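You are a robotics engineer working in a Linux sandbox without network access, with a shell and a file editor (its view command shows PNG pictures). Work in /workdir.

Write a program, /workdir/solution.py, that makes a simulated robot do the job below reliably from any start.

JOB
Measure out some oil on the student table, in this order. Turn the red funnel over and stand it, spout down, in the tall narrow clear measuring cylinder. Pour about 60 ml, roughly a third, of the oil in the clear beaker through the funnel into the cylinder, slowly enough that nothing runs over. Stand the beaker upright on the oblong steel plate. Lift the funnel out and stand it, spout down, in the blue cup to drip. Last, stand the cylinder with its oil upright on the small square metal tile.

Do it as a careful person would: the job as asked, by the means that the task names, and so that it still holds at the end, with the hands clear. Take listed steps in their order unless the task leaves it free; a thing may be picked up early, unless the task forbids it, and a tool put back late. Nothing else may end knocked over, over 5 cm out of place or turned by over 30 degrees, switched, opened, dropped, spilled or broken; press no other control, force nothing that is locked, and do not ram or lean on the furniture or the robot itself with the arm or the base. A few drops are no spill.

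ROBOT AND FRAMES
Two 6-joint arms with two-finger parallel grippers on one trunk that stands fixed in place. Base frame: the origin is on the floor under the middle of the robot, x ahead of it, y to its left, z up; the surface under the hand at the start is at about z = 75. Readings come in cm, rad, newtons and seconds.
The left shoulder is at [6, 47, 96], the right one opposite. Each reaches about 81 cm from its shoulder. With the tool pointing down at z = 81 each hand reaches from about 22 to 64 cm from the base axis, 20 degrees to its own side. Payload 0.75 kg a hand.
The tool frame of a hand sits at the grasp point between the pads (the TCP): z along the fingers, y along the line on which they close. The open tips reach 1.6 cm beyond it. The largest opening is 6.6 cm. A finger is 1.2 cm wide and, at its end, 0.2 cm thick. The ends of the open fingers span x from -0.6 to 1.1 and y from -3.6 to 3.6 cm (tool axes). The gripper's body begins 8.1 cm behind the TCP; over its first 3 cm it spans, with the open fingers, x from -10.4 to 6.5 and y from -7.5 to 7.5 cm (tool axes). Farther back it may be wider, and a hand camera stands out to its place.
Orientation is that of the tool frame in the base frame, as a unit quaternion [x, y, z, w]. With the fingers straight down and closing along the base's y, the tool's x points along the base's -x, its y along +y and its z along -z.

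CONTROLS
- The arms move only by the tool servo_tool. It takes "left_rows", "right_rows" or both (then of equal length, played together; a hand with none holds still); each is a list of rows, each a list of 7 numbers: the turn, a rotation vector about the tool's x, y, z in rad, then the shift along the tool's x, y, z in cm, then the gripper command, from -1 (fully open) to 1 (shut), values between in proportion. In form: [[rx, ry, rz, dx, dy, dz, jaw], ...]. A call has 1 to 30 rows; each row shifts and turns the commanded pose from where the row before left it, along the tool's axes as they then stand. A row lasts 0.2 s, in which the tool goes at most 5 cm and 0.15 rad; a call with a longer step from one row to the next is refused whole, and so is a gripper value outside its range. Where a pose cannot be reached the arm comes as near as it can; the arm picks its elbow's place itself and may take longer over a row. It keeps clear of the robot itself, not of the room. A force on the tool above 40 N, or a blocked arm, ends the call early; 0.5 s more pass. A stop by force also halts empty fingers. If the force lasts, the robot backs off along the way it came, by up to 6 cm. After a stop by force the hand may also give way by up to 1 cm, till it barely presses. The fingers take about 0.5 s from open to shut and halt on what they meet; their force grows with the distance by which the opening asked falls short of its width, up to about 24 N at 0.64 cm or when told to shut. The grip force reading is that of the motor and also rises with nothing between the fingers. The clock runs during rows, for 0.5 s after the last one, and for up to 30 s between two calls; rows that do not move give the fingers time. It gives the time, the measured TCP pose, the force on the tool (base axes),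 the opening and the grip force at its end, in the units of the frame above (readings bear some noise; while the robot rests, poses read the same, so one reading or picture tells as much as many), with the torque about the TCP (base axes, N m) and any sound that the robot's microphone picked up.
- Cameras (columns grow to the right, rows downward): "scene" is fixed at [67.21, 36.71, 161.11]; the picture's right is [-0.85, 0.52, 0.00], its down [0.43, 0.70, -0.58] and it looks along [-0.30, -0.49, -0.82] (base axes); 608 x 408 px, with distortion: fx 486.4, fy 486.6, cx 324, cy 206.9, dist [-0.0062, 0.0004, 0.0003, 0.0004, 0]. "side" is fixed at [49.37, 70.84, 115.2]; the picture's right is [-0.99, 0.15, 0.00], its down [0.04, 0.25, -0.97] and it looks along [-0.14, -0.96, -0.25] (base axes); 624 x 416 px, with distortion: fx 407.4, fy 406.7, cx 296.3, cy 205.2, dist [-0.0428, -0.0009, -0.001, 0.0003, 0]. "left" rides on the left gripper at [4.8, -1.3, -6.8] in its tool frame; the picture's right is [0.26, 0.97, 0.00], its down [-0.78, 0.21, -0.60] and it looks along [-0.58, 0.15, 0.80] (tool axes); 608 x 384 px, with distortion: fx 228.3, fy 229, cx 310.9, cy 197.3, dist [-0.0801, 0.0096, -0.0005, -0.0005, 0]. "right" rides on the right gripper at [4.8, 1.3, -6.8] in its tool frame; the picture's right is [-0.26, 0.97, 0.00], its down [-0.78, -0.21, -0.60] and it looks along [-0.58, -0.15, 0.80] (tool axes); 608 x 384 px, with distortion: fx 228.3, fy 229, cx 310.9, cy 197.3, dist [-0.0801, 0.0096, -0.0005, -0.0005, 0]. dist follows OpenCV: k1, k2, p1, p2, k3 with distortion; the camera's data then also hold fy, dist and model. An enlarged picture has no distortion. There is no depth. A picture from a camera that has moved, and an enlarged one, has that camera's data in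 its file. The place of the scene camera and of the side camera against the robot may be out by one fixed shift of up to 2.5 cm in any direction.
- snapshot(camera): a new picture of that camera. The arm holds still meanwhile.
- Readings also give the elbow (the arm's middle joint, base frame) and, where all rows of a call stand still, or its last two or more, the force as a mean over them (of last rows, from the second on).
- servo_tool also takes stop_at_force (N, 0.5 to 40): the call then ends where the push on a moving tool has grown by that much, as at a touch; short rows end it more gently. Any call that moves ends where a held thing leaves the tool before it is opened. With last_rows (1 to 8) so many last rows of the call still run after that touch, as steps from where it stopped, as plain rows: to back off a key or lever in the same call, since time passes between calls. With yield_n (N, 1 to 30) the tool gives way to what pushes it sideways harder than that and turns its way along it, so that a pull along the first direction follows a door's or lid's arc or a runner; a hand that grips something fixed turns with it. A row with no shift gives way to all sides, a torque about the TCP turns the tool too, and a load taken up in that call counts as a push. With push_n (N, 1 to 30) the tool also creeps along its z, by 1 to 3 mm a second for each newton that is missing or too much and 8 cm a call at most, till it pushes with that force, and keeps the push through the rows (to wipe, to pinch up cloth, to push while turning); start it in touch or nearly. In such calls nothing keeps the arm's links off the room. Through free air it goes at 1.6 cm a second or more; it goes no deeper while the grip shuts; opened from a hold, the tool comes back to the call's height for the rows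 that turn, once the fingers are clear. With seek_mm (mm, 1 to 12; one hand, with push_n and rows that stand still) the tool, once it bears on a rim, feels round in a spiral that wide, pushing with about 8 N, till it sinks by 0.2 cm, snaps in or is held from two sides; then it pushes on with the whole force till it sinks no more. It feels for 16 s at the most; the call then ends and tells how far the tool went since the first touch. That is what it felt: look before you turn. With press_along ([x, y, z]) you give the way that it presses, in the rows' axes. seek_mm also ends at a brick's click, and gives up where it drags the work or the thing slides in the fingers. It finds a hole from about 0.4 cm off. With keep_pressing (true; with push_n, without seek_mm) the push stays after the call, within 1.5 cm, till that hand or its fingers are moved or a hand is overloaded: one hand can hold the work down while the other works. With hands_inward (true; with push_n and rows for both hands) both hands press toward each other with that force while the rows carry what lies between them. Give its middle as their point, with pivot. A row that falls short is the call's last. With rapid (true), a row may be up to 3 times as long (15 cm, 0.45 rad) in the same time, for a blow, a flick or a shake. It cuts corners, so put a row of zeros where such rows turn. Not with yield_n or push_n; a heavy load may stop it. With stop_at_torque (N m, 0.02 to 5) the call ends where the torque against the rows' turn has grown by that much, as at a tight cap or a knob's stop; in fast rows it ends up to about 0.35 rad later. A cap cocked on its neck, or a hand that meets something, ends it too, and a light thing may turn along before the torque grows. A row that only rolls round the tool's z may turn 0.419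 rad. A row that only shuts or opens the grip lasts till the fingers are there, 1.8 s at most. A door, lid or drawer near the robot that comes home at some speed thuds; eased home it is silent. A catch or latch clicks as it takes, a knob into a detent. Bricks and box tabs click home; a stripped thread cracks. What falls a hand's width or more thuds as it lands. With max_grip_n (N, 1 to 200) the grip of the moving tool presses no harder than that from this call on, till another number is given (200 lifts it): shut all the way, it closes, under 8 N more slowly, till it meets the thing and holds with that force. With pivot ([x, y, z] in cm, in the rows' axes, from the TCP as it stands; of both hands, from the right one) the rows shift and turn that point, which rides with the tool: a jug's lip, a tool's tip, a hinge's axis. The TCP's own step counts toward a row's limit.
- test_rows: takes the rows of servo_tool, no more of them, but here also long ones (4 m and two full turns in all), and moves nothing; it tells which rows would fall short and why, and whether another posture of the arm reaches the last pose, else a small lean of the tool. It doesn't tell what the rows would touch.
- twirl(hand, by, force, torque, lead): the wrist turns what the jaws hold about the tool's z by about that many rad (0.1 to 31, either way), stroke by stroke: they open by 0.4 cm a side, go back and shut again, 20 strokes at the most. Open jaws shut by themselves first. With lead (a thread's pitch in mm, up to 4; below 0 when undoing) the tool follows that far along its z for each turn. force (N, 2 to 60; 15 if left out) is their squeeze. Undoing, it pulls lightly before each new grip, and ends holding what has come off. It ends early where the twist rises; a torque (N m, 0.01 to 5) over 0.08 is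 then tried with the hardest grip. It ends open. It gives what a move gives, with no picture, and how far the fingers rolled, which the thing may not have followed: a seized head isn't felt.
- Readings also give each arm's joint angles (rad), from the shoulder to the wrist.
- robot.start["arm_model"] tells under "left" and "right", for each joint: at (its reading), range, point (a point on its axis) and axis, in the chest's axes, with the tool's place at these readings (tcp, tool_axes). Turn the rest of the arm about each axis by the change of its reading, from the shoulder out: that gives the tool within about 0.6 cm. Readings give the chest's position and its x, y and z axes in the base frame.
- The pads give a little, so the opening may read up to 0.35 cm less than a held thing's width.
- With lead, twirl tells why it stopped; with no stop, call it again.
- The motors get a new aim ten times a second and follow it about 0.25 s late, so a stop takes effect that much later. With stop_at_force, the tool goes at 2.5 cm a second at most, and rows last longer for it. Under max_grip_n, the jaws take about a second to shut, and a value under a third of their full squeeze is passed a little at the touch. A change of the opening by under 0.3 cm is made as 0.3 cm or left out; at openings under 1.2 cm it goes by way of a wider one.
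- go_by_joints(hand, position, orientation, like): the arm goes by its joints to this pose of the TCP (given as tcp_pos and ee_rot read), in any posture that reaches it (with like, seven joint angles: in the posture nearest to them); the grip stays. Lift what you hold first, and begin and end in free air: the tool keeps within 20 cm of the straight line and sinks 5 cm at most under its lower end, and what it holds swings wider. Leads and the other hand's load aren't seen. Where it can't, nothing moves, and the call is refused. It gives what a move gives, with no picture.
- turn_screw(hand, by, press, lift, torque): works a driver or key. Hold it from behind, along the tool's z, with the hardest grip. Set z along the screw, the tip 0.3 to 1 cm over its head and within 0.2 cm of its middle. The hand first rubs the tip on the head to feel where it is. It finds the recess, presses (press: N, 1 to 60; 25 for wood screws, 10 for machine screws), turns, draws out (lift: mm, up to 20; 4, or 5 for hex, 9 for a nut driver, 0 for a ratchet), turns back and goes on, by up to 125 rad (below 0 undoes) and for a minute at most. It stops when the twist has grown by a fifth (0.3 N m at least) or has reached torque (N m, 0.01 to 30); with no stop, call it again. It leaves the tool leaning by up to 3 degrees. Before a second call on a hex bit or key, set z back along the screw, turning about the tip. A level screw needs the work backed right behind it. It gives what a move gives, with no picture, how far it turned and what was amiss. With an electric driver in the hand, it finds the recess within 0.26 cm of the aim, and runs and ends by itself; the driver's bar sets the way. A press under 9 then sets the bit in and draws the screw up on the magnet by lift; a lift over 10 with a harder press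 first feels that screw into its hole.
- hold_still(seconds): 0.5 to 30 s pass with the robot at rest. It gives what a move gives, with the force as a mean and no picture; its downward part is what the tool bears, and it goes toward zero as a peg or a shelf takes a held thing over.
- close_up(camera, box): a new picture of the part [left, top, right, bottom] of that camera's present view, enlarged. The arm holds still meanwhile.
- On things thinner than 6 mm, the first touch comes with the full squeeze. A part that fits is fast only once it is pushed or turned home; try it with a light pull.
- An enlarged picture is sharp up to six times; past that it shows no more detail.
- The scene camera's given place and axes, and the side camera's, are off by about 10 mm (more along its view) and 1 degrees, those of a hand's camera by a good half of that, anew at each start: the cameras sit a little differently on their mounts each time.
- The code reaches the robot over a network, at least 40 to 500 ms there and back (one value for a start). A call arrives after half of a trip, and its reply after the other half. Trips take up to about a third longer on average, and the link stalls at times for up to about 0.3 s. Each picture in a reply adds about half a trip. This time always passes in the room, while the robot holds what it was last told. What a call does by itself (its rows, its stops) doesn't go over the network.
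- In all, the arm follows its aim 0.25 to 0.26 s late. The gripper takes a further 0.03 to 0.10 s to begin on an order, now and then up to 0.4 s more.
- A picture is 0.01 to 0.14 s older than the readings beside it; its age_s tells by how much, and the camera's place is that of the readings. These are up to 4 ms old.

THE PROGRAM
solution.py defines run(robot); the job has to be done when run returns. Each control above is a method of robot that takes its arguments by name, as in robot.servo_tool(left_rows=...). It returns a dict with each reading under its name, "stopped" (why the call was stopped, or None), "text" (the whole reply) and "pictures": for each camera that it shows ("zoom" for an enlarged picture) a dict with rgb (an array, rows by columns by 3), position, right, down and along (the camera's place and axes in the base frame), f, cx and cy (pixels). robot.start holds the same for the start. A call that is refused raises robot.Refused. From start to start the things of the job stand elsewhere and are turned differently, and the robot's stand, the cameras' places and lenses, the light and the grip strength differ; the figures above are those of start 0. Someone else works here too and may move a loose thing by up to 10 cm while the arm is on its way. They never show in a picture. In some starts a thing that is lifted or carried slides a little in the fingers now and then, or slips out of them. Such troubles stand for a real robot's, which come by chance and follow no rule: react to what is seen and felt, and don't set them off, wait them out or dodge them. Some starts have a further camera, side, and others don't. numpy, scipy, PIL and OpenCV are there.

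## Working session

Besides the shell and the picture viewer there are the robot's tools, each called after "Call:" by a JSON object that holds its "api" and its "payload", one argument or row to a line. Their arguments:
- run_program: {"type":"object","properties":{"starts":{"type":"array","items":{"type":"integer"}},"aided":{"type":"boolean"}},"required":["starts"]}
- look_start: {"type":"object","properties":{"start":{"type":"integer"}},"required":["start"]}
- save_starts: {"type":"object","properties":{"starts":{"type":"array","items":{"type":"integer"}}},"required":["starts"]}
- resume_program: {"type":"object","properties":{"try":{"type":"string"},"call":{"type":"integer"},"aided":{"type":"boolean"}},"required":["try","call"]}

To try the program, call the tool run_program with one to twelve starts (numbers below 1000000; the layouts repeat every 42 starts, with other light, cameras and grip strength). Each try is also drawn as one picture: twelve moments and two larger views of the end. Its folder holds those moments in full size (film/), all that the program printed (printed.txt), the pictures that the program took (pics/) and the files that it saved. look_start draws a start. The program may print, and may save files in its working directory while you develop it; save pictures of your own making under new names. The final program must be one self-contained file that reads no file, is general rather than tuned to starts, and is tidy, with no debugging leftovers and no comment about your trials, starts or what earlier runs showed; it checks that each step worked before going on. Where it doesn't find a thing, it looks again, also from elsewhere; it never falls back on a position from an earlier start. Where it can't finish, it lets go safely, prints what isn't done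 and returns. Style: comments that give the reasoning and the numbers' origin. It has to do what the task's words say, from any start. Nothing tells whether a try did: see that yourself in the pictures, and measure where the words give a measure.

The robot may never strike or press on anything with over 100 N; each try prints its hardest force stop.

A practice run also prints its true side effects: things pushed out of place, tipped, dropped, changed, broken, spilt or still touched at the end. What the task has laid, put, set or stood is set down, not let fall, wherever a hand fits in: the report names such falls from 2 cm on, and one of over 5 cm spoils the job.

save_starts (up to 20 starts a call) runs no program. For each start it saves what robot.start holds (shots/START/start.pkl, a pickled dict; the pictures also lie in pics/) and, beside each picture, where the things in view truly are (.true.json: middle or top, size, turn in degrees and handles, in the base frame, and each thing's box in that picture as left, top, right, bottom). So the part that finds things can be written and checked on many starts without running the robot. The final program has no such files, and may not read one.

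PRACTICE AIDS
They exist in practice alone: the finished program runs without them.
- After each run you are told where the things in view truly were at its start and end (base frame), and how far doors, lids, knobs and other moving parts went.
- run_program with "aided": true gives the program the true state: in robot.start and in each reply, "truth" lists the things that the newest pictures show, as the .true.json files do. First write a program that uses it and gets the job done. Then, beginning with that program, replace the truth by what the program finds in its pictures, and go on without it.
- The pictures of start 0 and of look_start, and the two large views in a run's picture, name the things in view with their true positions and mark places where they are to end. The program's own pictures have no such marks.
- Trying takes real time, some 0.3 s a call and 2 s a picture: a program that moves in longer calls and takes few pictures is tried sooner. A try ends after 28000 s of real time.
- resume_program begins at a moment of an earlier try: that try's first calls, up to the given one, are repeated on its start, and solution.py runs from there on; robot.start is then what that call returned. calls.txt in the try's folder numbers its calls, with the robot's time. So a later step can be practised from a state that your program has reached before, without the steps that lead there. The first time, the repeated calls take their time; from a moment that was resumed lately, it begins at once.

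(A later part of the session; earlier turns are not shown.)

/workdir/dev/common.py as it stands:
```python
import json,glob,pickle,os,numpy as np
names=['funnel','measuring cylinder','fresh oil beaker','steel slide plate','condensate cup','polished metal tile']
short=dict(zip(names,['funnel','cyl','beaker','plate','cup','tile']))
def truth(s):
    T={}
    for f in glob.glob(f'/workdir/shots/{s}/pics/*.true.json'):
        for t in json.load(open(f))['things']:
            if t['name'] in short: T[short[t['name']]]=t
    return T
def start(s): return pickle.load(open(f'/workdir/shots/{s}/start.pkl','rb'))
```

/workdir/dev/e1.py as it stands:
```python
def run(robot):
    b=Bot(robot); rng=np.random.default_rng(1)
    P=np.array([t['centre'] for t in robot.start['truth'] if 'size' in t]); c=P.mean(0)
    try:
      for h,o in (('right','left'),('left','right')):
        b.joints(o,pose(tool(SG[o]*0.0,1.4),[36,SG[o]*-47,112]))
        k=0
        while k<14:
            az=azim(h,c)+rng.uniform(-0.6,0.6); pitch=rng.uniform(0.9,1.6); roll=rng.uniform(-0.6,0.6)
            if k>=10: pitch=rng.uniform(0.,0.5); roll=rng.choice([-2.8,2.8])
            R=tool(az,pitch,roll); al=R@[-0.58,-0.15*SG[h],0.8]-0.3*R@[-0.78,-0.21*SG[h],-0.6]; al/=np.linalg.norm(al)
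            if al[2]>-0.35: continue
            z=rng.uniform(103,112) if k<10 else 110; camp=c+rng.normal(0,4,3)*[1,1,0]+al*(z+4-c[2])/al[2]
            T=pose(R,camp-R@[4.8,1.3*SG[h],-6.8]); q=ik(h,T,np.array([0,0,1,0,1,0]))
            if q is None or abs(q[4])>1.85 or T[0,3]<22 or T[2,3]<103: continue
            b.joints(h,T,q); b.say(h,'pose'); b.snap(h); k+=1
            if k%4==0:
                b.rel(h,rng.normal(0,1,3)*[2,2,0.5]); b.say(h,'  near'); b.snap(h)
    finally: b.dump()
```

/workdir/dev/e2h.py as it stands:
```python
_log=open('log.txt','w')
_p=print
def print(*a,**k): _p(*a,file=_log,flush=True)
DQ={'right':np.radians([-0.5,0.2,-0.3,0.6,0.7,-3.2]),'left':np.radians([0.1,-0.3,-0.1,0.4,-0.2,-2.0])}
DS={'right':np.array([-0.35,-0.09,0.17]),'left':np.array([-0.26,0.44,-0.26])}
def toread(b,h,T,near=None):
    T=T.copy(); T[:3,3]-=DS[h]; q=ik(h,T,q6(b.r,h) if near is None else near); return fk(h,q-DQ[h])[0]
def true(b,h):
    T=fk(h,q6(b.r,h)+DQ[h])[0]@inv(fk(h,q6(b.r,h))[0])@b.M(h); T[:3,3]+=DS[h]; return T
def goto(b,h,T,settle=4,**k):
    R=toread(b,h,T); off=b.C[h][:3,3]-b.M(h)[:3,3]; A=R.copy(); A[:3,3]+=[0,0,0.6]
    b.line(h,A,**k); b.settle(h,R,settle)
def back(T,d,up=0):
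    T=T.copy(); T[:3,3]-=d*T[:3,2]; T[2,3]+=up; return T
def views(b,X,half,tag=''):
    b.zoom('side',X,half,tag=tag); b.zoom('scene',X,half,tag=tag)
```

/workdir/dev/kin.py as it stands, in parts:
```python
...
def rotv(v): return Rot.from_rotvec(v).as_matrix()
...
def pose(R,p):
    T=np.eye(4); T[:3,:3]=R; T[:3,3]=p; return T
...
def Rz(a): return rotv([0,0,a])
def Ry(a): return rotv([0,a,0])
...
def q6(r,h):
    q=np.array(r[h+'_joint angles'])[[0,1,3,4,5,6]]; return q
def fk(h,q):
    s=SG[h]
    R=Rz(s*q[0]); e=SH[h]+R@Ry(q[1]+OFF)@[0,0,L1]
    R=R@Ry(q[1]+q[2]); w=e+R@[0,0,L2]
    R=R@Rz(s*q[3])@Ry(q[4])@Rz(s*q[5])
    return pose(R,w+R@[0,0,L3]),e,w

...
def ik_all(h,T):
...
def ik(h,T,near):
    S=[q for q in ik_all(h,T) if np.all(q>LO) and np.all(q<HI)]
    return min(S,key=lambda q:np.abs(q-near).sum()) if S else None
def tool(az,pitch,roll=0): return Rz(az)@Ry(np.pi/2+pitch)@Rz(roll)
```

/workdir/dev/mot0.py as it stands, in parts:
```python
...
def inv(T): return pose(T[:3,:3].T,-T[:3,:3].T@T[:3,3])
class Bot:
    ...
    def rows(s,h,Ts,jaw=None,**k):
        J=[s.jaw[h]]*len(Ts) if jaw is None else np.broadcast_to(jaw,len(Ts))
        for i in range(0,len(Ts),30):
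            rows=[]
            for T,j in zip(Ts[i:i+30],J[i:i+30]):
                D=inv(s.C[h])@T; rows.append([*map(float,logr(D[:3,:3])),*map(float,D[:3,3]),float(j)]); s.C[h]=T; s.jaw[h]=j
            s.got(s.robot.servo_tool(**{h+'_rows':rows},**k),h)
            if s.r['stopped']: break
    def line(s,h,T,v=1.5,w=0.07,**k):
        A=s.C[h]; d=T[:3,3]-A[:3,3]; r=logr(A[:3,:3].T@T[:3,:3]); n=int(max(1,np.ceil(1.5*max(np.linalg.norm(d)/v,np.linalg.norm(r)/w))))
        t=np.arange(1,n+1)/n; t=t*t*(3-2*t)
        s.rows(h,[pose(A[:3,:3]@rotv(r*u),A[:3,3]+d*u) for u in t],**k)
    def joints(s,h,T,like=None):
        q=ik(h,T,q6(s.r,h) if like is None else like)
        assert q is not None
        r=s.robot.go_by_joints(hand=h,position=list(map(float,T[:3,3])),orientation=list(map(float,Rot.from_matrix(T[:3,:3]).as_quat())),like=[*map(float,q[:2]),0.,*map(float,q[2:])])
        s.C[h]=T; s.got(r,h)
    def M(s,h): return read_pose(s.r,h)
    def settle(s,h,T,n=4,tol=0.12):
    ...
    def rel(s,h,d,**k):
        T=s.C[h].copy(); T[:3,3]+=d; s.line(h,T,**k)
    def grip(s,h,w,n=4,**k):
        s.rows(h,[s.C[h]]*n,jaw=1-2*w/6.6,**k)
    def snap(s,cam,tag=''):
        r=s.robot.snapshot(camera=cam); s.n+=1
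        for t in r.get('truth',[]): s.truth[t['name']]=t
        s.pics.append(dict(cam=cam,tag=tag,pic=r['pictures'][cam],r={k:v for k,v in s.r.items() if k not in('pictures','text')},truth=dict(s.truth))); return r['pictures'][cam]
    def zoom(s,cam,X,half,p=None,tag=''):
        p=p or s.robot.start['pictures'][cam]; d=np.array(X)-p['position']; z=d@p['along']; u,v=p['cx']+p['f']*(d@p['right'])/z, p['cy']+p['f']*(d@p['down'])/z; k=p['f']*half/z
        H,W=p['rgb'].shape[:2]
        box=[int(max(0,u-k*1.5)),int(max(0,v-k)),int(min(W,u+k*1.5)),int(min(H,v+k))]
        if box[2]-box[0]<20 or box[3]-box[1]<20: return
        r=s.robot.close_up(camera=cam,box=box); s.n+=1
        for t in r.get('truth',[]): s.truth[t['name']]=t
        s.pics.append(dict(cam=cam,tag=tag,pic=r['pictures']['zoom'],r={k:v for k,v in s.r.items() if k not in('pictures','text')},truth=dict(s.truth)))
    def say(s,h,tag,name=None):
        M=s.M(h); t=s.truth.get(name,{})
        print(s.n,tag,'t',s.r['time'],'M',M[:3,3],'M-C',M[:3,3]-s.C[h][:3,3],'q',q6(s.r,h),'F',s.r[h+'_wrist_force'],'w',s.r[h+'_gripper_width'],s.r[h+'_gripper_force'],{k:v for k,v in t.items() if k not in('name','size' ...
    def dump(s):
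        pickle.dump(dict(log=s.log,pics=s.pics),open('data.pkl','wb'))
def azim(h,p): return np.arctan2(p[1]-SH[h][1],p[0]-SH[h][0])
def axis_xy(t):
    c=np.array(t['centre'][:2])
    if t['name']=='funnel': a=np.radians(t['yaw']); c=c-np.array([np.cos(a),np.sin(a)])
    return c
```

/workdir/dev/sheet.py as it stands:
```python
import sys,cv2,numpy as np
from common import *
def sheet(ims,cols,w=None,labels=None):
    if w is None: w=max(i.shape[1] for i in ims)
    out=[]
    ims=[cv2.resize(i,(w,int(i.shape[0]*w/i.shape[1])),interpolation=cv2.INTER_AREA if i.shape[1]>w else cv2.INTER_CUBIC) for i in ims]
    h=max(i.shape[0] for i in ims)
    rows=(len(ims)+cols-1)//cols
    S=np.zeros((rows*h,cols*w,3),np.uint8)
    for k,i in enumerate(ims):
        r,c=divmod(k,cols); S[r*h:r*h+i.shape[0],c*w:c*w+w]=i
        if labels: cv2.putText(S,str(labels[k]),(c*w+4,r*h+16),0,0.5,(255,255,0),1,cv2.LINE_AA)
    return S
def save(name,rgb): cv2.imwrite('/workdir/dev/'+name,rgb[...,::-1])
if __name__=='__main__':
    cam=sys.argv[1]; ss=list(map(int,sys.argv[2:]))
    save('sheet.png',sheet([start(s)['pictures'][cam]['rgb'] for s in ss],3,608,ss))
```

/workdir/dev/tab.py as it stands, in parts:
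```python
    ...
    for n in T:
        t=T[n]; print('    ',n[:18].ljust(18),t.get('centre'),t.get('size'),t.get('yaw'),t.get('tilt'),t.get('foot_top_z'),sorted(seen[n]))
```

```bash
cd /workdir; cat > dev/show.py <<'E'
import sys,glob
from sheet import *
run=sys.argv[1]; sel=sys.argv[2]; w=int(sys.argv[3]) if len(sys.argv)>3 else 450; cols=int(sys.argv[4]) if len(sys.argv)>4 else 4
d=glob.glob(f'/workdir/runs/{run}*')[0]
fs=sorted(glob.glob(d+'/pics/*.png'))[4:]
fs=eval('fs[%s]'%sel) if ':' in sel else [fs[i] for i in eval('[%s]'%sel)]
save('s1.png',sheet([cv2.imread(f)[...,::-1] for f in fs],cols,w,[f.split('/')[-1] for f in fs]))
E
sed "s/'centre'//; s/'foot_top_z'//; s/ F \[[^]]*\]//" runs/007_start19/log.txt | cut -c1-230; cd dev; python3 show.py 007 :16
```

```text
5 pre t 11.9 M [ 32.6  -19.92  84.36] M-C [-0.25 -0.22 -0.33] q [ 0.59  0.67  2.62 -0.39 -1.62  0.01] w 4.0 0.0 {}
9 at t 16.9 M [ 36.53 -14.09  83.64] M-C [-0.25 -0.26 -0.46] q [ 0.7   0.69  2.39 -0.29 -1.42  0.07] w 4.0 0.1 {: [36.0, -14.0, 81.2], 'yaw': 173.0, 'tilt': 0, : [75.0, 87.5]}
13 shut t 19.5 M [ 36.62 -14.06  83.65] M-C [-0.16 -0.23 -0.45] q [ 0.7   0.69  2.39 -0.29 -1.43  0.07] w 1.57 32.5 {: [36.3, -14.2, 81.3], 'yaw': 173.0, 'tilt': 0, : [75.0, 87.5]}
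14 lift t 21.6 M [ 36.7  -13.99  85.58] M-C [-0.08 -0.16 -1.52] q [ 0.7   0.61  2.41 -0.29 -1.35  0.1 ] w 1.57 33.2 {: [36.4, -14.2, 83.2], 'yaw': 173.0, 'tilt': 1, : [76.8, 89.5]}
16 lift t 25.6 M [ 36.7  -13.91 100.25] M-C [-0.08 -0.08 -1.85] q [ 0.7   0.03  2.43 -0.39 -0.82  0.31] w 1.57 33.5 {: [36.3, -14.1, 97.9], 'yaw': 173.0, 'tilt': 2, : [91.4, 104.4]}
18 rolled t 33.0 M [ 36.79 -13.88 100.58] M-C [ 0.01 -0.05 -1.52] q [ 0.7   0.03  2.43 -0.4  -0.82 -2.49] w 1.57 32.8 {: [38.8, -15.1, 102.1], 'yaw': -65.0, 'tilt': 156, : [93.0, 111.2]}
[array([0.77, 0.66, 1.9 , 2.89, 1.1 , 0.14]), array([ 0.77,  0.66,  1.9 , -0.25, -1.1 , -3.  ])]
20 above t 37.6 M [ 45.01  -2.25 100.06] M-C [-0.18 -0.02 -1.04] q [ 0.77  0.49  1.9  -0.3  -0.95 -2.88] w 1.57 32.9 {: [46.3, -3.4, 102.0], 'yaw': -61.0, 'tilt': 180, : [95.7, 108.3]}
28 in t 46.1 M [45.11 -2.18 93.94] M-C [0.19 0.41 3.64] q [ 0.78  0.66  1.88 -0.26 -1.12 -2.94] w 1.57 32.4 {: [46.3, -3.4, 95.9], 'yaw': -61.0, 'tilt': 179, : [89.5, 102.3]}
{'name': 'measuring cylinder', : [45.7, -2.3, 83.5], 'size': [5.2, 5.1, 17.0], 'yaw': -107.0, 'tilt': 0, : [75.0, 92.0]}
31 open1.6 t 48.4 M [45.14 -2.22 93.92] M-C [0.22 0.37 3.62] q [ 0.77  0.66  1.88 -0.26 -1.12 -2.94] w 1.6 1.4 {: [46.2, -3.9, 95.7], 'yaw': -53.0, 'tilt': 162, : [87.3, 104.1]}
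32 open2.2 t 49.8 M [45.32 -2.36 93.92] M-C [0.4  0.23 3.62] q [ 0.77  0.66  1.88 -0.26 -1.12 -2.94] w 2.22 0.2 {: [46.3, -4.1, 95.3], 'yaw': -56.0, 'tilt': 159, : [86.5, 104.1]}
33 open3 t 51.1 M [45.49 -2.49 93.9 ] M-C [0.57 0.1  3.6 ] q [ 0.77  0.66  1.88 -0.26 -1.11 -2.94] w 2.99 0.1 {: [46.4, -4.3, 94.8], 'yaw': -58.0, 'tilt': 162, : [86.3, 103.2]}
35 open4 t 52.7 M [45.51 -2.48 93.89] M-C [0.59 0.11 3.59] q [ 0.77  0.66  1.88 -0.26 -1.11 -2.93] w 4.02 0.1 {: [46.3, -4.2, 94.0], 'yaw': -59.0, 'tilt': 164, : [85.6, 102.5]}
36 open5 t 54.0 M [45.49 -2.46 93.86] M-C [0.57 0.13 3.56] q [ 0.77  0.66  1.88 -0.27 -1.11 -2.92] w 5.03 0.4 {: [46.0, -3.9, 93.4], 'yaw': -58.0, 'tilt': 160, : [84.5, 102.3]}
38 open5.8 t 56.1 M [45.3  -2.24 93.84] M-C [0.38 0.35 3.54] q [ 0.77  0.66  1.88 -0.26 -1.11 -2.92] w 5.87 1.4 {: [45.4, -3.2, 93.1], 'yaw': -56.0, 'tilt': 155, : [83.8, 102.5]}
39 open6.6 t 57.4 M [45.27 -2.21 93.79] M-C [0.35 0.38 3.49] q [ 0.77  0.66  1.88 -0.26 -1.11 -2.92] w 6.6 0.2 {: [45.0, -3.0, 93.1], 'yaw': -55.0, 'tilt': 155, : [83.8, 102.4]}
41 down t 59.7 M [45.22 -2.08 93.8 ] M-C [0.3  0.51 5.  ] q [ 0.78  0.67  1.87 -0.26 -1.13 -2.92] w 6.6 0.2 {: [44.9, -2.9, 93.1], 'yaw': -54.0, 'tilt': 155, : [83.8, 102.4]}
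42 back t 62.8 M [40.58 -9.29 87.12] M-C [-0.1   0.08 -1.33] q [ 0.72  0.68  2.18 -0.3  -1.32 -3.01] w 6.6 0.3 {: [39.8, -11.7, 85.9], 'yaw': -68.0, 'tilt': 166, : [78.0, 93.9]}
{'name': 'measuring cylinder', : [50.4, -2.2, 77.5], 'size': [5.2, 5.1, 17.0], 'yaw': -51.0, 'tilt': 89, : [74.2, 80.9]}
49 pre t 76.7 M [28.73 17.87 82.91] M-C [-0.37  0.39 -0.36] q [ 0.58  0.33  2.56 -0.93 -0.84  0.29] w 6.6 0.1 {: [29.7, 13.4, 79.5], 'yaw': -6.0, 'tilt': 0, : [75.0, 84.0]}
52 pre t 79.7 M [29.17 15.85 81.55] M-C [-0.41  0.36 -0.44] q [ 0.65  0.4   2.5  -0.84 -0.82  0.26] w 6.6 0.1 {: [29.7, 13.4, 79.5], 'yaw': -6.0, 'tilt': 0, : [75.0, 84.0]}
56 at t 83.4 M [29.9  12.94 79.88] M-C [-0.33  0.35 -0.27] q [ 0.71  0.49  2.4  -0.77 -0.82  0.24] w 6.6 0.1 {: [29.9, 13.3, 79.5], 'yaw': -4.0, 'tilt': 0, : [75.0, 84.0]}
58 shut t 85.4 M [29.89 12.9  79.87] M-C [-0.34  0.31 -0.28] q [ 0.71  0.49  2.4  -0.78 -0.82  0.24] w 6.31 33.3 {: [30.0, 13.3, 79.5], 'yaw': -4.0, 'tilt': 0, : [75.0, 84.0]}
59 lift t 87.5 M [29.86 12.92 81.72] M-C [-0.37  0.33 -1.43] q [ 0.71  0.41  2.4  -0.85 -0.74  0.34] w 6.31 32.9 {: [29.9, 13.4, 81.4], 'yaw': -4.0, 'tilt': 1, : [76.7, 86.0]}
```

View /workdir/dev/s1.png

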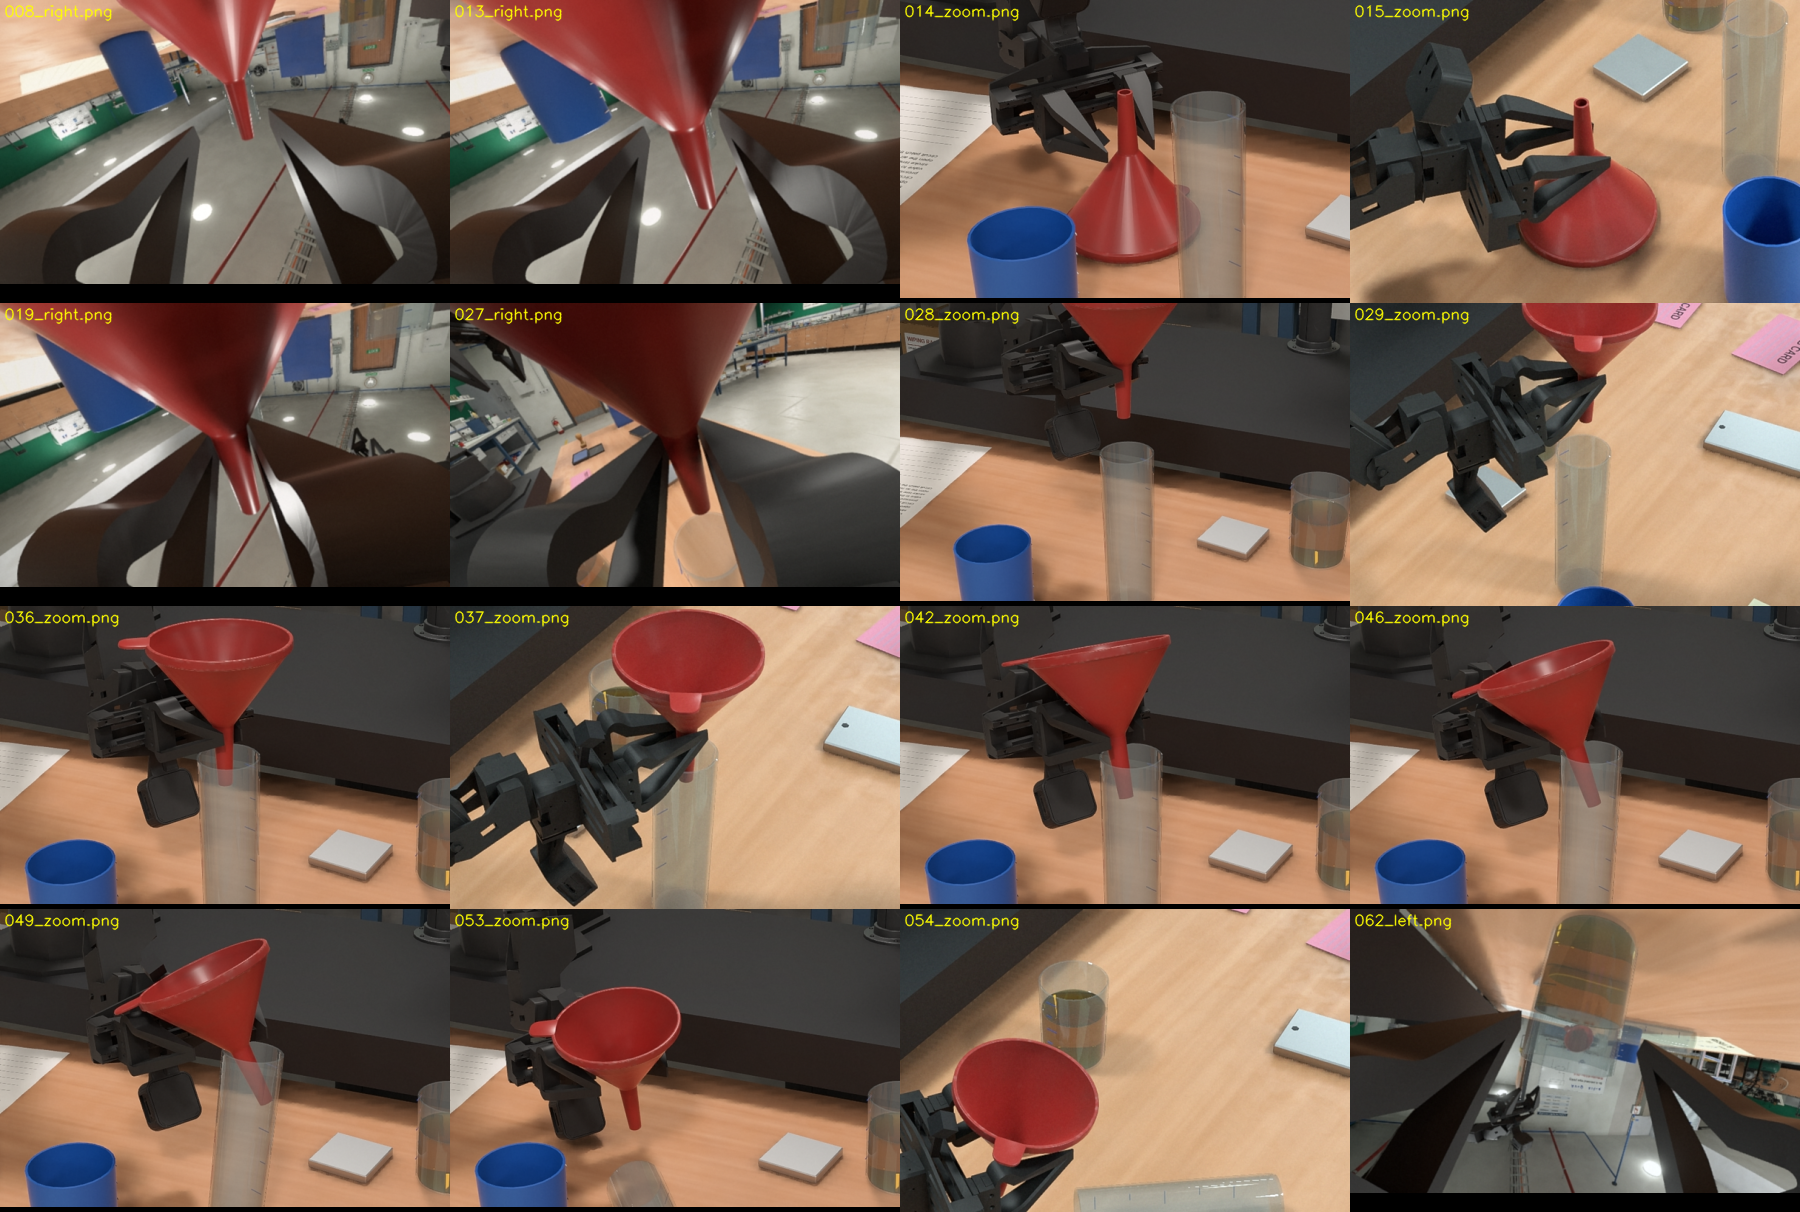

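```bash
cd /workdir/dev; cat > e3.py <<'E'
def rimgrasp(F,side,depth=0.4):
    # F: funnel frame, z from mouth to spout; side: unit radial direction in world
    a=F[:3,2]; g=np.radians(36); z=a*np.cos(g)-side*np.sin(g); y=side*np.cos(g)+a*np.sin(g)
    p=F[:3,3]+a*0.6+side*5.45+z*depth
    return [pose(np.stack([np.cross(s*y,z),s*y,z],1),p) for s in (1,-1)]
def run(robot):
    b=Bot(robot); h='right'
    try:
        b.joints('left',pose(tool(-0.9,0.8),[32,30,110]))
        f=axis_xy(b.truth['funnel']); c=axis_xy(b.truth['measuring cylinder'])
        G=pose(tool(azim(h,f)+0.15,0.7),[*f,85.0]); G[:3,3]-=G[:3,2]*0.6+G[:3,0]*0.1
        b.joints(h,toread(b,h,back(G,7,10)),np.array([0,0,1,0,0.3,0])); b.grip(h,4)
        goto(b,h,back(G,6,0)); b.say(h,'pre'); b.snap(h)
        goto(b,h,G,v=1); b.say(h,'at','funnel'); b.snap(h)
        b.grip(h,0); b.say(h,'shut','funnel')
        F0=pose(np.eye(3),[*axis_xy(b.truth['funnel']),75]); inh=inv(true(b,h))@F0
        b.rel(h,[0,0,18]); b.say(h,'lift','funnel')
        H=pose(tool(1.25,0.0,np.pi),[34,-4,104]); print(ik_all(h,H))
        q=[q for q in ik_all(h,H) if abs(q[3])<1.6][0]
        b.joints(h,H,q); b.say(h,'present','funnel')
        F=true(b,h)@inh; a=F[:3,2]; s=np.array([0,0,-1.]); s-=a*(s@a); s/=np.linalg.norm(s)
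        h='left'; Gs=rimgrasp(F,s); print([ik_all(h,g) for g in Gs]); G=Gs[0]
        q=min(ik_all(h,G),key=lambda q:abs(q[3])+abs(q[5]))
        b.joints(h,toread(b,h,back(G,9),q),q); b.grip(h,3); b.snap(h); b.snap('right')
        goto(b,h,back(G,4)); b.snap(h)
        goto(b,h,G,v=0.6); b.say(h,'at','funnel'); b.snap(h); views(b,G[:3,3],12)
        b.grip(h,0); b.say(h,'shut','funnel'); inh=inv(true(b,h))@F
        b.grip('right',5); b.say(h,'given','funnel')
        b.line('right',back(b.C['right'],10)); b.say(h,'alone','funnel'); b.snap(h); views(b,G[:3,3],12)
        b.joints('right',pose(tool(0.9,0.9),[30,-22,97]),np.array([0,0,1,0,1,0]))
        az=azim(h,c); F=pose(Ry(np.pi),[*c,97.1]); G=rimgrasp(F,-np.array([np.cos(az),np.sin(az),0]))[0]
        goto(b,h,back(G,0,10)); b.say(h,'above','funnel'); b.snap(h); b.snap('right'); views(b,F[:3,3],14)
        t=b.truth['funnel']
        goto(b,h,back(G,0,1),v=0.7); b.say(h,'near','funnel'); views(b,F[:3,3],12)
        b.rel(h,[0,0,-1.0],v=0.3); b.say(h,'in','funnel')
        b.grip(h,2.5); b.say(h,'open','funnel')
        b.line(h,back(b.C[h],6),v=0.7); b.say(h,'back','funnel'); print(b.truth['measuring cylinder']); views(b,F[:3,3],12)
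        b.line(h,back(b.C[h],4,4)); b.grip(h,6.6)
        p=axis_xy(b.truth['fresh oil beaker'])
        G=pose(tool(-1.35,0.45),[*p,80.0]); G[:3,3]+=G[:3,2]*0.0
        b.joints(h,toread(b,h,back(G,8,10),np.array([0,0,1,0,-1,0])),np.array([0,0,1,0,-1,0]))
        goto(b,h,back(G,6)); b.say(h,'pre','fresh oil beaker')
        goto(b,h,back(G,3.5),v=0.7); b.say(h,'pre','fresh oil beaker')
        b.line(h,b.C[h]@pose(np.eye(3),[0,0,3.5]),v=0.5); b.say(h,'at','fresh oil beaker')
        b.grip(h,0); b.say(h,'shut','fresh oil beaker')
        B0=pose(Rz(-1.35),[*axis_xy(b.truth['fresh oil beaker']),75]); inh=inv(true(b,h))@B0
        b.rel(h,[0,0,3],v=0.7); b.say(h,'lift','fresh oil beaker'); b.snap(h)
        b.rel(h,[0,0,20],v=1.5); b.say(h,'lift','fresh oil beaker')
        def tilt(th,lipz,d):
            pd=az+np.radians(-50); u=np.array([np.cos(pd),np.sin(pd),0]); R=rotv(np.cross([0,0,1],u)*th)
            lip=np.array([*c,lipz])-u*d
            return pose(R@Rz(az),lip-R@(u*3.3+[0,0,9]))@inv(inh)
        goto(b,h,tilt(0,107,6)); b.say(h,'bypour','fresh oil beaker')
        goto(b,h,tilt(0.5,103,3)); b.say(h,'tilt','fresh oil beaker')
        for th in [36,42,46,50,53,56]:
            goto(b,h,tilt(np.radians(th),100.5,2.5),settle=0,w=0.02); b.say(h,'tilt%d'%th,'fresh oil beaker'); b.zoom('side',[*c,92],17)
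            if th>=46: 
                b.r=robot.hold_still(seconds=3); b.zoom('side',[*c,92],17)
        b.snap(h); b.snap('right')
        goto(b,h,tilt(0.5,103,3),settle=0); b.r=robot.hold_still(seconds=8); b.zoom('side',[*c,92],17); b.zoom('side',[*c,79],5); b.zoom('scene',[*c,79],5)
    finally: b.dump()
E
cat kin.py mot0.py e2h.py e3.py > ../solution.py
cat > lg.sh <<'E'
sed "s/'centre'//; s/'foot_top_z'//; s/ F \[[^]]*\]//; s/'yaw': //; s/'tilt': /T/; s/  */ /g" /workdir/runs/$1*/log.txt | cut -c1-${2:-230}
E
chmod +x lg.sh
```

```text
(no output)
```

Call:
{"api": "run_program", "payload": {
  "starts": [19],
  "aided": true
}}

```text
start 19: the program crashed; ended at 21 s after 12 calls; force stops 0; side effects: funnel is still touched; picture: runs/008_start19/film.png
truly, at the start (base frame, cm): funnel middle [36.0, -14.0, 81.2], turned 173.0 degrees; measuring cylinder middle [45.6, -2.4, 83.5], turned -107.0 degrees; fresh oil beaker middle [29.7, 13.4, 79.5], turned -6.0 degrees; steel slide plate middle [52.9, 28.4, 75.6], turned 5.0 degrees; condensate cup middle [53.5, -12.9, 79.5], turned -129.0 degrees; polished metal tile middle [30.1, 3.5, 75.4], turned -98.0 degrees
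truly, at the end (base frame, cm): funnel middle [36.0, -14.0, 97.5], turned 174.0 degrees; measuring cylinder middle [45.6, -2.4, 83.5], turned -107.0 degrees; valve stand middle [764.2, -213.7, 115.4], turned -90.0 degrees; fresh oil beaker middle [29.7, 13.4, 79.5], turned -6.0 degrees; steel slide plate middle [52.9, 28.4, 75.6], turned 5.0 degrees; condensate cup middle [53.5, -12.9, 79.5], turned -129.0 degrees; polished metal tile middle [30.1, 3.5, 75.4], turned -98.0 degrees; index card middle [28.0, 52.0, 75.1], turned -86.0 degrees; exercise sheet middle [35.0, -46.0, 75.0], its own corners [[18.8, -37.7, 75.0], [21.7, -58.5, 75.0], [51.2, -54.3, 75.0], [48.2, -33.5, 75.0]], 100% lying open; index card middle [45.0, 50.0, 75.1], turned -96.0 degrees; results sheet middle [71.0, -10.0, 75.0], its own corners [[59.7, -24.3, 75.1], [80.7, -25.4, 75.1], [82.3, 4.3, 75.1], [61.3, 5.4, 75.0]], 100% lying open
Traceback (most recent call last):
  File "solution.py", line 136, in run
    b.joints(h,H,q); b.say(h,'present','funnel')
    ~~~~~~~~^^^^^^^
  File "solution.py", line 67, in joints
    r=s.robot.go_by_joints(hand=h,position=list(map(float,T[:3,3])),orientation=list(map(float,Rot.from_matrix(T[:3,:3]).as_quat())),like=[*map(float,q[:2]),0.,*map(float,q[2:])])
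Refused: it found no way there; nothing moved
```

```bash
cd /workdir/dev; ./lg.sh 008 | tail -2; python3 - <<'E'
s=open('mot0.py').read()
s=s.replace("    def M(s,h)","""    def jrows(s,h,T,like=None):
        q0=ik(h,s.C[h],q6(s.r,h)); q=ik(h,T,q0 if like is None else like)
        n=int(np.ceil(1.5*max(np.abs(q-q0).max()/0.08,np.abs(q-q0)[:3].max()/0.04)))+1; t=np.arange(1,n+1)/n; t=t*t*(3-2*t)
        s.rows(h,[fk(h,q0+(q-q0)*u)[0] for u in t]); print('jrows',q,q6(s.r,h))
    def M(s,h)""")
open('mot0.py','w').write(s)
s=open('e3.py').read()
s=s.replace("H=pose(tool(1.25,0.0,np.pi),[34,-4,104])","H=pose(tool(1.25,0.0,-2.7),[34,-4,104])").replace("b.joints(h,H,q)","b.jrows(h,H,q)").replace("b.joints('right',pose(tool(0.9,0.9)","b.jrows('right',pose(tool(0.9,0.9)")
open('e3.py','w').write(s)
E
cat kin.py mot0.py e2h.py e3.py > ../solution.py; python3 -c "
from kin import *
print(ik_all('right',pose(tool(1.25,0.0,-2.7),[34,-4,104])))"
```

```text
11 lift t 20.7 M [ 36.93 -13.94 101.67] M-C [-0.1 -0.03 -2. ] q [ 0.74 -0.1 2.05 0.47 0.41 -0.55] w 1.64 32.5 {: [36.0, -14.0, 97.5], 174.0, T2, : [90.9, 104.0]}
[array([0.84, 0.16, 2.17, 2.57, 0.85, 0.4 ]), array([ 0.84, 0.16, 2.17, -0.57, -0.85, -2.74])]
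[array([0.83662485, 0.15844013, 2.17280772, 2.57482516, 0.84531143,
       0.8411418 ]), array([ 0.83662485,  0.15844013,  2.17280772, -0.56676749, -0.84531143,
       -2.30045085])]
```

Call:
{"api": "run_program", "payload": {
  "starts": [19],
  "aided": true
}}

```text
start 19: the program crashed; ended at 29 s after 13 calls; force stops 0; side effects: funnel is still touched; picture: runs/009_start19/film.png
truly, at the start (base frame, cm): funnel middle [36.0, -14.0, 81.2], turned 173.0 degrees; measuring cylinder middle [45.6, -2.4, 83.5], turned -107.0 degrees; fresh oil beaker middle [29.7, 13.4, 79.5], turned -6.0 degrees; steel slide plate middle [52.9, 28.4, 75.6], turned 5.0 degrees; condensate cup middle [53.5, -12.9, 79.5], turned -129.0 degrees; polished metal tile middle [30.1, 3.5, 75.4], turned -98.0 degrees
truly, at the end (base frame, cm): funnel middle [37.7, -2.7, 106.2], turned -38.0 degrees; measuring cylinder middle [45.6, -2.4, 83.5], turned -107.0 degrees; fresh oil beaker middle [29.7, 13.4, 79.5], turned -6.0 degrees; steel slide plate middle [52.9, 28.4, 75.6], turned 5.0 degrees; condensate cup middle [53.5, -12.9, 79.5], turned -129.0 degrees; polished metal tile middle [30.1, 3.5, 75.4], turned -98.0 degrees; index card middle [28.0, 52.0, 75.1], turned -86.0 degrees; index card middle [45.0, 50.0, 75.1], turned -96.0 degrees
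Traceback (most recent call last):
  File "solution.py", line 144, in run
    b.joints(h,toread(b,h,back(G,9),q),q); b.grip(h,3); b.snap(h); b.snap('right')
               ~~~~~~^^^^^^^^^^^^^^^^^
  File "solution.py", line 111, in toread
    T=T.copy(); T[:3,3]-=DS[h]; q=ik(h,T,q6(b.r,h) if near is None else near); return fk(h,q-DQ[h])[0]
                                                                                           ~^~~~~~
TypeError: unsupported operand type(s) for -: 'NoneType' and 'float'
```

```bash
cd /workdir/dev; ./lg.sh 009 | tail -6; sed -i 's/\[34,-4,104\]/[34,-6,102]/; s/G=Gs\[0\]/G=Gs[1]/; s/np.sin(az),0\]))\[0\]/np.sin(az),0]))[1]/' e3.py; python3 - <<'E'
from kin import *
exec(open('e3.py').read())
np.set_printoptions(precision=2,suppress=True)
G=pose(tool(0.96,0.7),[0,0,10]); G[:3,3]-=G[:3,2]*0.6
for H in [pose(tool(1.25,0.0,-2.7),[34,-6,102]),pose(tool(1.25,0.0,-3.1),[34,-6,102])]:
  F=H@np.linalg.inv(G); a=F[:3,2]; s=np.array([0,0,-1.]); s-=a*(s@a); s/=np.linalg.norm(s)
  print(ik_all('right',H))
  for g in rimgrasp(F,s): print(g[:3,3],g[:3,2],ik_all('left',g), ik_all('left',g@pose(np.eye(3),[0,0,-9])))
E
```

```text
10 shut t 16.4 M [ 36.7 -14.21 85.18] M-C [-0.33 -0.3 -0.49] q [ 0.74 0.27 2.29 2.52 0.32 -2.66] w 1.64 33.1 {: [36.3, -14.1, 81.3], 173.0, T0, : [75.0, 87.6]}
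11 lift t 20.7 M [ 36.93 -13.94 101.67] M-C [-0.1 -0.03 -2. ] q [ 0.74 -0.1 2.05 0.47 0.41 -0.55] w 1.64 32.5 {: [36.0, -14.0, 97.5], 174.0, T2, : [90.9, 104.0]}
[array([0.84, 0.16, 2.17, 2.57, 0.85, 0.84]), array([ 0.84, 0.16, 2.17, -0.57, -0.85, -2.3 ])]
jrows [ 0.84 0.16 2.17 -0.57 -0.85 -2.3 ] [ 0.84 0.16 2.17 -0.56 -0.84 -2.3 ]
13 present t 29.1 M [ 34.14 -4.02 103.75] M-C [ 0.14 -0.02 -0.25] q [ 0.84 0.16 2.17 -0.56 -0.84 -2.3 ] w 1.63 33.3 {: [37.7, -2.7, 106.2], -38.0, T133, : [97.2, 115.2]}
[[array([ 0.53, 0.89, 0.7 , 1.42, 1.8 , -0.05]), array([ 0.53, 0.89, 0.7 , -1.72, -1.8 , 3.09])], [array([0.53, 0.89, 0.7 , 1.42, 1.8 , 3.09]), array([ 0.53, 0.89, 0.7 , -1.72, -1.8 , -0.05])]]
[array([0.79, 0.17, 2.25, 2.56, 0.94, 0.81]), array([ 0.79,  0.17,  2.25, -0.58, -0.94, -2.33])]
[ 41.41   1.72 104.51] [-0.7  -0.7  -0.13] [array([ 0.56,  1.01,  0.55,  1.43,  1.8 , -0.02]), array([ 0.56,  1.01,  0.55, -1.71, -1.8 ,  3.12])] []
[ 41.41   1.72 104.51] [-0.7  -0.7  -0.13] [array([0.56, 1.01, 0.55, 1.43, 1.8 , 3.12]), array([ 0.56,  1.01,  0.55, -1.71, -1.8 , -0.02])] []
[array([0.79, 0.17, 2.25, 2.56, 0.94, 0.41]), array([ 0.79,  0.17,  2.25, -0.58, -0.94, -2.73])]
[ 37.75   3.74 105.57] [-0.35 -0.91 -0.24] [array([ 0.58,  0.43,  1.49,  1.41,  1.3 , -0.3 ]), array([ 0.58,  0.43,  1.49, -1.73, -1.3 ,  2.84])] [array([ 0.39,  0.38,  1.5 ,  1.34,  1.48, -0.3 ]), array([ 0.39,  0.38,  1.5 , -1.8 , -1.48,  2.84])]
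[ 37.75   3.74 105.57] [-0.35 -0.91 -0.24] [array([0.58, 0.43, 1.49, 1.41, 1.3 , 2.84]), array([ 0.58,  0.43,  1.49, -1.73, -1.3 , -0.3 ])] [array([0.39, 0.38, 1.5 , 1.34, 1.48, 2.84]), array([ 0.39,  0.38,  1.5 , -1.8 , -1.48, -0.3 ])]
```

```bash
cd /workdir/dev; sed -i 's/tool(1.25,0.0,-2.7)/tool(1.3,0.0,2.6)/; s/q=\[q for q in ik_all(h,H) if abs(q\[3\])<1.6\]\[0\]/q=[q for q in ik_all(h,H) if abs(q[3])<1.6][0]/; s/G=Gs\[1\]/G=Gs[0]/; s/np.sin(az),0\]))\[1\]/np.sin(az),0]))[0]/;s/azim(h,f)+0.15,0.7/azim(h,f),0.7/' e3.py; python3 - <<'E'
from kin import *
exec(open('e3.py').read())
np.set_printoptions(precision=2,suppress=True)
G=pose(tool(0.96,0.7),[0,0,10]); G[:3,3]-=G[:3,2]*0.6
for H in [pose(tool(1.3,0.0,2.6),[34,-6,102]),pose(tool(1.1,0.0,2.5),[34,-6,102])]:
  F=H@np.linalg.inv(G); a=F[:3,2]; s=np.array([0,0,-1.]); s-=a*(s@a); s/=np.linalg.norm(s)
  print(ik_all('right',H))
  for g in rimgrasp(F,s)[:1]: print(g[:3,3],g[:3,2],ik_all('left',g), ik_all('left',g@pose(np.eye(3),[0,0,-9])))
E
sed -i 's/tool(1.3,0.0,2.6)/tool(1.1,0.0,2.5)/; s/b.joints(h,toread(b,h,back(G,9),q),q)/b.jrows(h,toread(b,h,back(G,9),q),q)/' e3.py; cat kin.py mot0.py e2h.py e3.py > ../solution.py
```

```text
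[array([ 0.77,  0.19,  2.23,  2.47,  0.96, -0.11]), array([ 0.77,  0.19,  2.23, -0.67, -0.96,  3.03])]
[ 31.34   4.46 104.01] [ 0.27 -0.96 -0.09] [array([ 0.87,  0.07,  2.22,  2.48,  0.74, -1.09]), array([ 0.87,  0.07,  2.22, -0.66, -0.74,  2.05])] [array([ 0.7 , -0.18,  2.48,  2.3 ,  0.83, -0.98]), array([ 0.7 , -0.18,  2.48, -0.84, -0.83,  2.16])]
[array([ 0.89,  0.15,  2.28,  2.86,  0.88, -0.46]), array([ 0.89,  0.15,  2.28, -0.28, -0.88,  2.68])]
[ 32.75   4.79 103.44] [ 0.15 -0.99 -0.03] [array([ 0.76,  0.17,  2.16,  2.26,  0.94, -0.98]), array([ 0.76,  0.17,  2.16, -0.88, -0.94,  2.17])] [array([ 0.54, -0.01,  2.39,  2.09,  1.09, -0.93]), array([ 0.54, -0.01,  2.39, -1.05, -1.09,  2.21])]
```

Call:
{"api": "run_program", "payload": {
  "starts": [19],
  "aided": true
}}

```text
start 19: the program ran to its end; ended at 212 s after 112 calls; force stops 0; side effects: sample new tipped; sample new is still touched; picture: runs/010_start19/film.png
truly, at the start (base frame, cm): funnel middle [36.0, -14.0, 81.2], turned 173.0 degrees; measuring cylinder middle [45.6, -2.4, 83.5], turned -107.0 degrees; fresh oil beaker middle [29.7, 13.4, 79.5], turned -6.0 degrees; steel slide plate middle [52.9, 28.4, 75.6], turned 5.0 degrees; condensate cup middle [53.5, -12.9, 79.5], turned -129.0 degrees; polished metal tile middle [30.1, 3.5, 75.4], turned -98.0 degrees
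truly, at the end (base frame, cm): funnel middle [42.0, -5.4, 78.7], turned 23.0 degrees; measuring cylinder middle [45.6, -2.4, 83.5], turned -107.0 degrees; valve stand middle [764.2, -213.7, 115.4], turned -90.0 degrees; fresh oil beaker middle [49.5, 9.7, 98.8], turned 9.0 degrees; steel slide plate middle [52.9, 28.4, 75.6], turned 5.0 degrees; condensate cup middle [53.5, -12.9, 79.5], turned -129.0 degrees; polished metal tile middle [30.1, 3.5, 75.4], turned -98.0 degrees; exercise sheet middle [35.0, -46.0, 75.0], its own corners [[18.8, -37.7, 75.0], [21.7, -58.5, 75.0], [51.2, -54.3, 75.0], [48.2, -33.5, 75.0]], 100% lying open; results sheet middle [71.0, -10.0, 75.0], its own corners [[59.7, -24.3, 75.1], [80.7, -25.4, 75.1], [82.3, 4.3, 75.1], [61.3, 5.4, 75.0]], 100% lying open
```

```bash
cd /workdir/dev; ./lg.sh 010 200 | grep -v array | sed 's/M-C \[[^]]*\]//'; python3 show.py 010 2:18
```

```text
5 pre t 10.4 M [ 33.59 -17.3 89.3 ]  q [ 0.81 0.03 2.46 -0.08 -0.22 0.12] w 4.0 0.1 {}
11 at t 17.1 M [ 36.88 -13.94 85.48]  q [ 0.82 0.27 2.31 0.01 -0.31 0.04] w 4.0 0.2 {: [36.0, -14.0, 81.2], 173.0, T0, : [75.0, 87.5]}
13 shut t 19.1 M [ 36.77 -13.93 85.43]  q [ 0.82 0.27 2.31 -0.01 -0.31 0.06] w 1.62 33.2 {: [36.2, -14.2, 81.3], 174.0, T0, : [75.0, 87.5]}
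14 lift t 23.4 M [ 36.81 -13.87 101.86]  q [ 0.82 -0.11 2.07 0.01 0.34 0.04] w 1.62 33.4 {: [36.0, -14.1, 97.7], 175.0, T1, : [91.3, 104.1]}
jrows [ 0.89 0.15 2.28 -0.28 -0.88 2.68] [ 0.89 0.15 2.28 -0.28 -0.87 2.67]
16 present t 35.1 M [ 33.95 -5.98 101.68]  q [ 0.89 0.15 2.28 -0.28 -0.87 2.67] w 1.62 32.4 {: [34.3, -3.6, 104.5], -79.0, T124, : [95.3, 113.7]}
jrows [ 0.57 0.06 2.41 -0.97 -1.15 2.14] [ 0.56 0.07 2.4 -0.97 -1.15 2.15]
28 at t 59.0 M [ 32.88 4.18 102.2 ]  q [ 0.77 0.23 2.16 -0.81 -0.99 2.12] w 3.0 0.1 {: [34.3, -3.7, 104.1], -79.0, T124, : [94.9, 113.4]}
32 shut t 61.6 M [ 32.88 4.17 102.08]  q [ 0.77 0.23 2.15 -0.81 -0.99 2.12] w 0.59 32.7 {: [34.2, -3.8, 104.2], -84.0, T125, : [94.9, 113.5]}
33 given t 63.3 M [ 32.9 4.16 102.11]  q [ 0.77 0.23 2.15 -0.81 -0.99 2.12] w 0.46 32.8 {: [33.9, -3.5, 105.2], -88.0, T118, : [96.1, 114.4]}
34 alone t 66.0 M [ 32.95 4.12 102.16]  q [ 0.77 0.23 2.15 -0.81 -0.99 2.12] w 0.46 32.4 {: [34.0, -3.6, 105.3], -88.0, T118, : [96.1, 114.5]}
jrows [ 0.75 -0.34 2.38 0.21 0.44 -0.31] [ 0.75 -0.32 2.4 0.21 0.44 -0.3 ]
44 above t 87.7 M [ 37.64 3.04 102.31]  q [ 0.83 0.15 1.9 -1.55 -0.33 3.05] w 0.46 32.7 {: [40.6, -4.7, 101.8], -68.0, T144, : [92.5, 111.0]}
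56 near t 110.7 M [ 36.76 -19.44 102.83]  q [ 1.06 0.76 1.04 -1.48 -0.27 3.08] w 1.3 32.9 {: [29.4, -20.3, 108.5], 116.0, T93, : [99.4, 117.7]}
59 in t 113.0 M [ 36.47 -19. 102.75]  q [ 1.07 0.74 1.09 -1.35 -0.27 2.94] w 1.3 33.0 {: [29.1, -19.9, 108.4], 116.0, T93, : [99.2, 117.6]}
60 open t 114.8 M [ 36.42 -18.96 103.18]  q [ 1.07 0.73 1.09 -1.33 -0.27 2.92] w 2.5 0.2 {: [28.9, -19.6, 108.2], 117.0, T93, : [99.0, 117.4]}
61 back t 118.1 M [ 34.88 -13.33 104.56]  q [ 1.04 0.52 1.44 -1.01 -0.35 2.57] w 2.5 0.5 {: [26.2, -16.6, 106.9], 152.0, T111, : [96.5, 117.3]}
{'name': 'measuring cylinder', : [45.6, -2.4, 83.5], 'size': [5.2, 5.1, 17.0], -107.0, T0, : [75.0, 92.0]}
68 pre t 128.8 M [28.61 18.36 82.54]  q [ 0.53 0.41 2.58 -0.89 -1.01 0.17] w 6.59 0.1 {: [29.7, 13.4, 79.5], -6.0, T0, : [75.0, 84.0]}
71 pre t 132.4 M [29.1 16.07 81.5 ]  q [ 0.61 0.48 2.52 -0.8 -1.01 0.15] w 6.59 0.1 {: [29.7, 13.4, 79.5], -6.0, T0, : [75.0, 84.0]}
72 at t 135.3 M [29.8 13.24 80.03]  q [ 0.68 0.56 2.43 -0.73 -1. 0.15] w 6.59 0.2 {: [29.9, 13.3, 79.5], -2.0, T0, : [75.0, 84.0]}
73 shut t 137.0 M [29.85 13.15 80.02]  q [ 0.68 0.56 2.42 -0.73 -1. 0.15] w 6.35 32.9 {: [30.0, 13.2, 79.5], -2.0, T0, : [75.0, 84.0]}
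74 lift t 139.2 M [29.82 13.13 81.78]  q [ 0.69 0.47 2.43 -0.77 -0.93 0.23] w 6.35 32.8 {: [30.0, 13.2, 81.3], -2.0, T1, : [76.7, 85.9]}
76 lift t 144.2 M [ 29.91 12.95 101.31]  q [ 0.69 -0.16 2.3 -1.61 -0.59 1.32] w 6.36 32.2 {: [30.0, 13.0, 100.8], -3.0, T2, : [96.1, 105.5]}
78 bypour t 149.8 M [ 47.52 6.6 102.88]  q [ 0.72 0.23 1.75 -1.87 -0.15 1.82] w 6.36 33.2 {: [47.6, 6.7, 102.3], 24.0, T0, : [97.8, 106.9]}
83 tilt t 156.3 M [ 47.55 6.13 101.83]  q [ 0.77 0.27 1.62 -3.05 -0.32 2.8 ] w 6.36 33.2 {: [47.7, 6.4, 101.3], 20.0, T17, : [95.6, 106.9]}
86 tilt36 t 171.7 M [48.79 8.23 99. ]  q [ 0.54 0.45 1.88 -0.82 -0.89 1.03] w 6.36 32.7 {: [48.8, 8.1, 98.6], 11.0, T33, : [92.3, 104.9]}
88 tilt42 t 174.3 M [48.96 8.79 97.17]  q [ 0.53 0.45 1.88 -0.9 -0.81 1.03] w 6.36 33.0 {: [49.0, 8.7, 96.7], 13.0, T28, : [90.6, 102.9]}
90 tilt46 t 176.5 M [48.86 9.07 96.72]  q [ 0.53 0.43 1.88 -0.98 -0.75 1.05] w 6.36 32.9 {: [48.9, 9.0, 96.3], 14.0, T23, : [90.3, 102.3]}
93 tilt50 t 182.7 M [49.05 9.46 96.81]  q [ 0.52 0.41 1.87 -1.05 -0.7 1.07] w 6.35 32.6 {: [49.1, 9.4, 96.3], 14.0, T19, : [90.5, 102.1]}
96 tilt53 t 188.7 M [49.16 9.76 97.03]  q [ 0.52 0.39 1.86 -1.1 -0.65 1.09] w 6.36 32.9 {: [49.2, 9.7, 96.5], 15.0, T16, : [90.9, 102.2]}
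99 tilt56 t 194.5 M [49.26 10.03 97.04]  q [ 0.52 0.37 1.86 -1.16 -0.61 1.11] w 6.36 33.1 {: [49.3, 10.0, 96.6], 15.0, T14, : [91.1, 102.0]}
```

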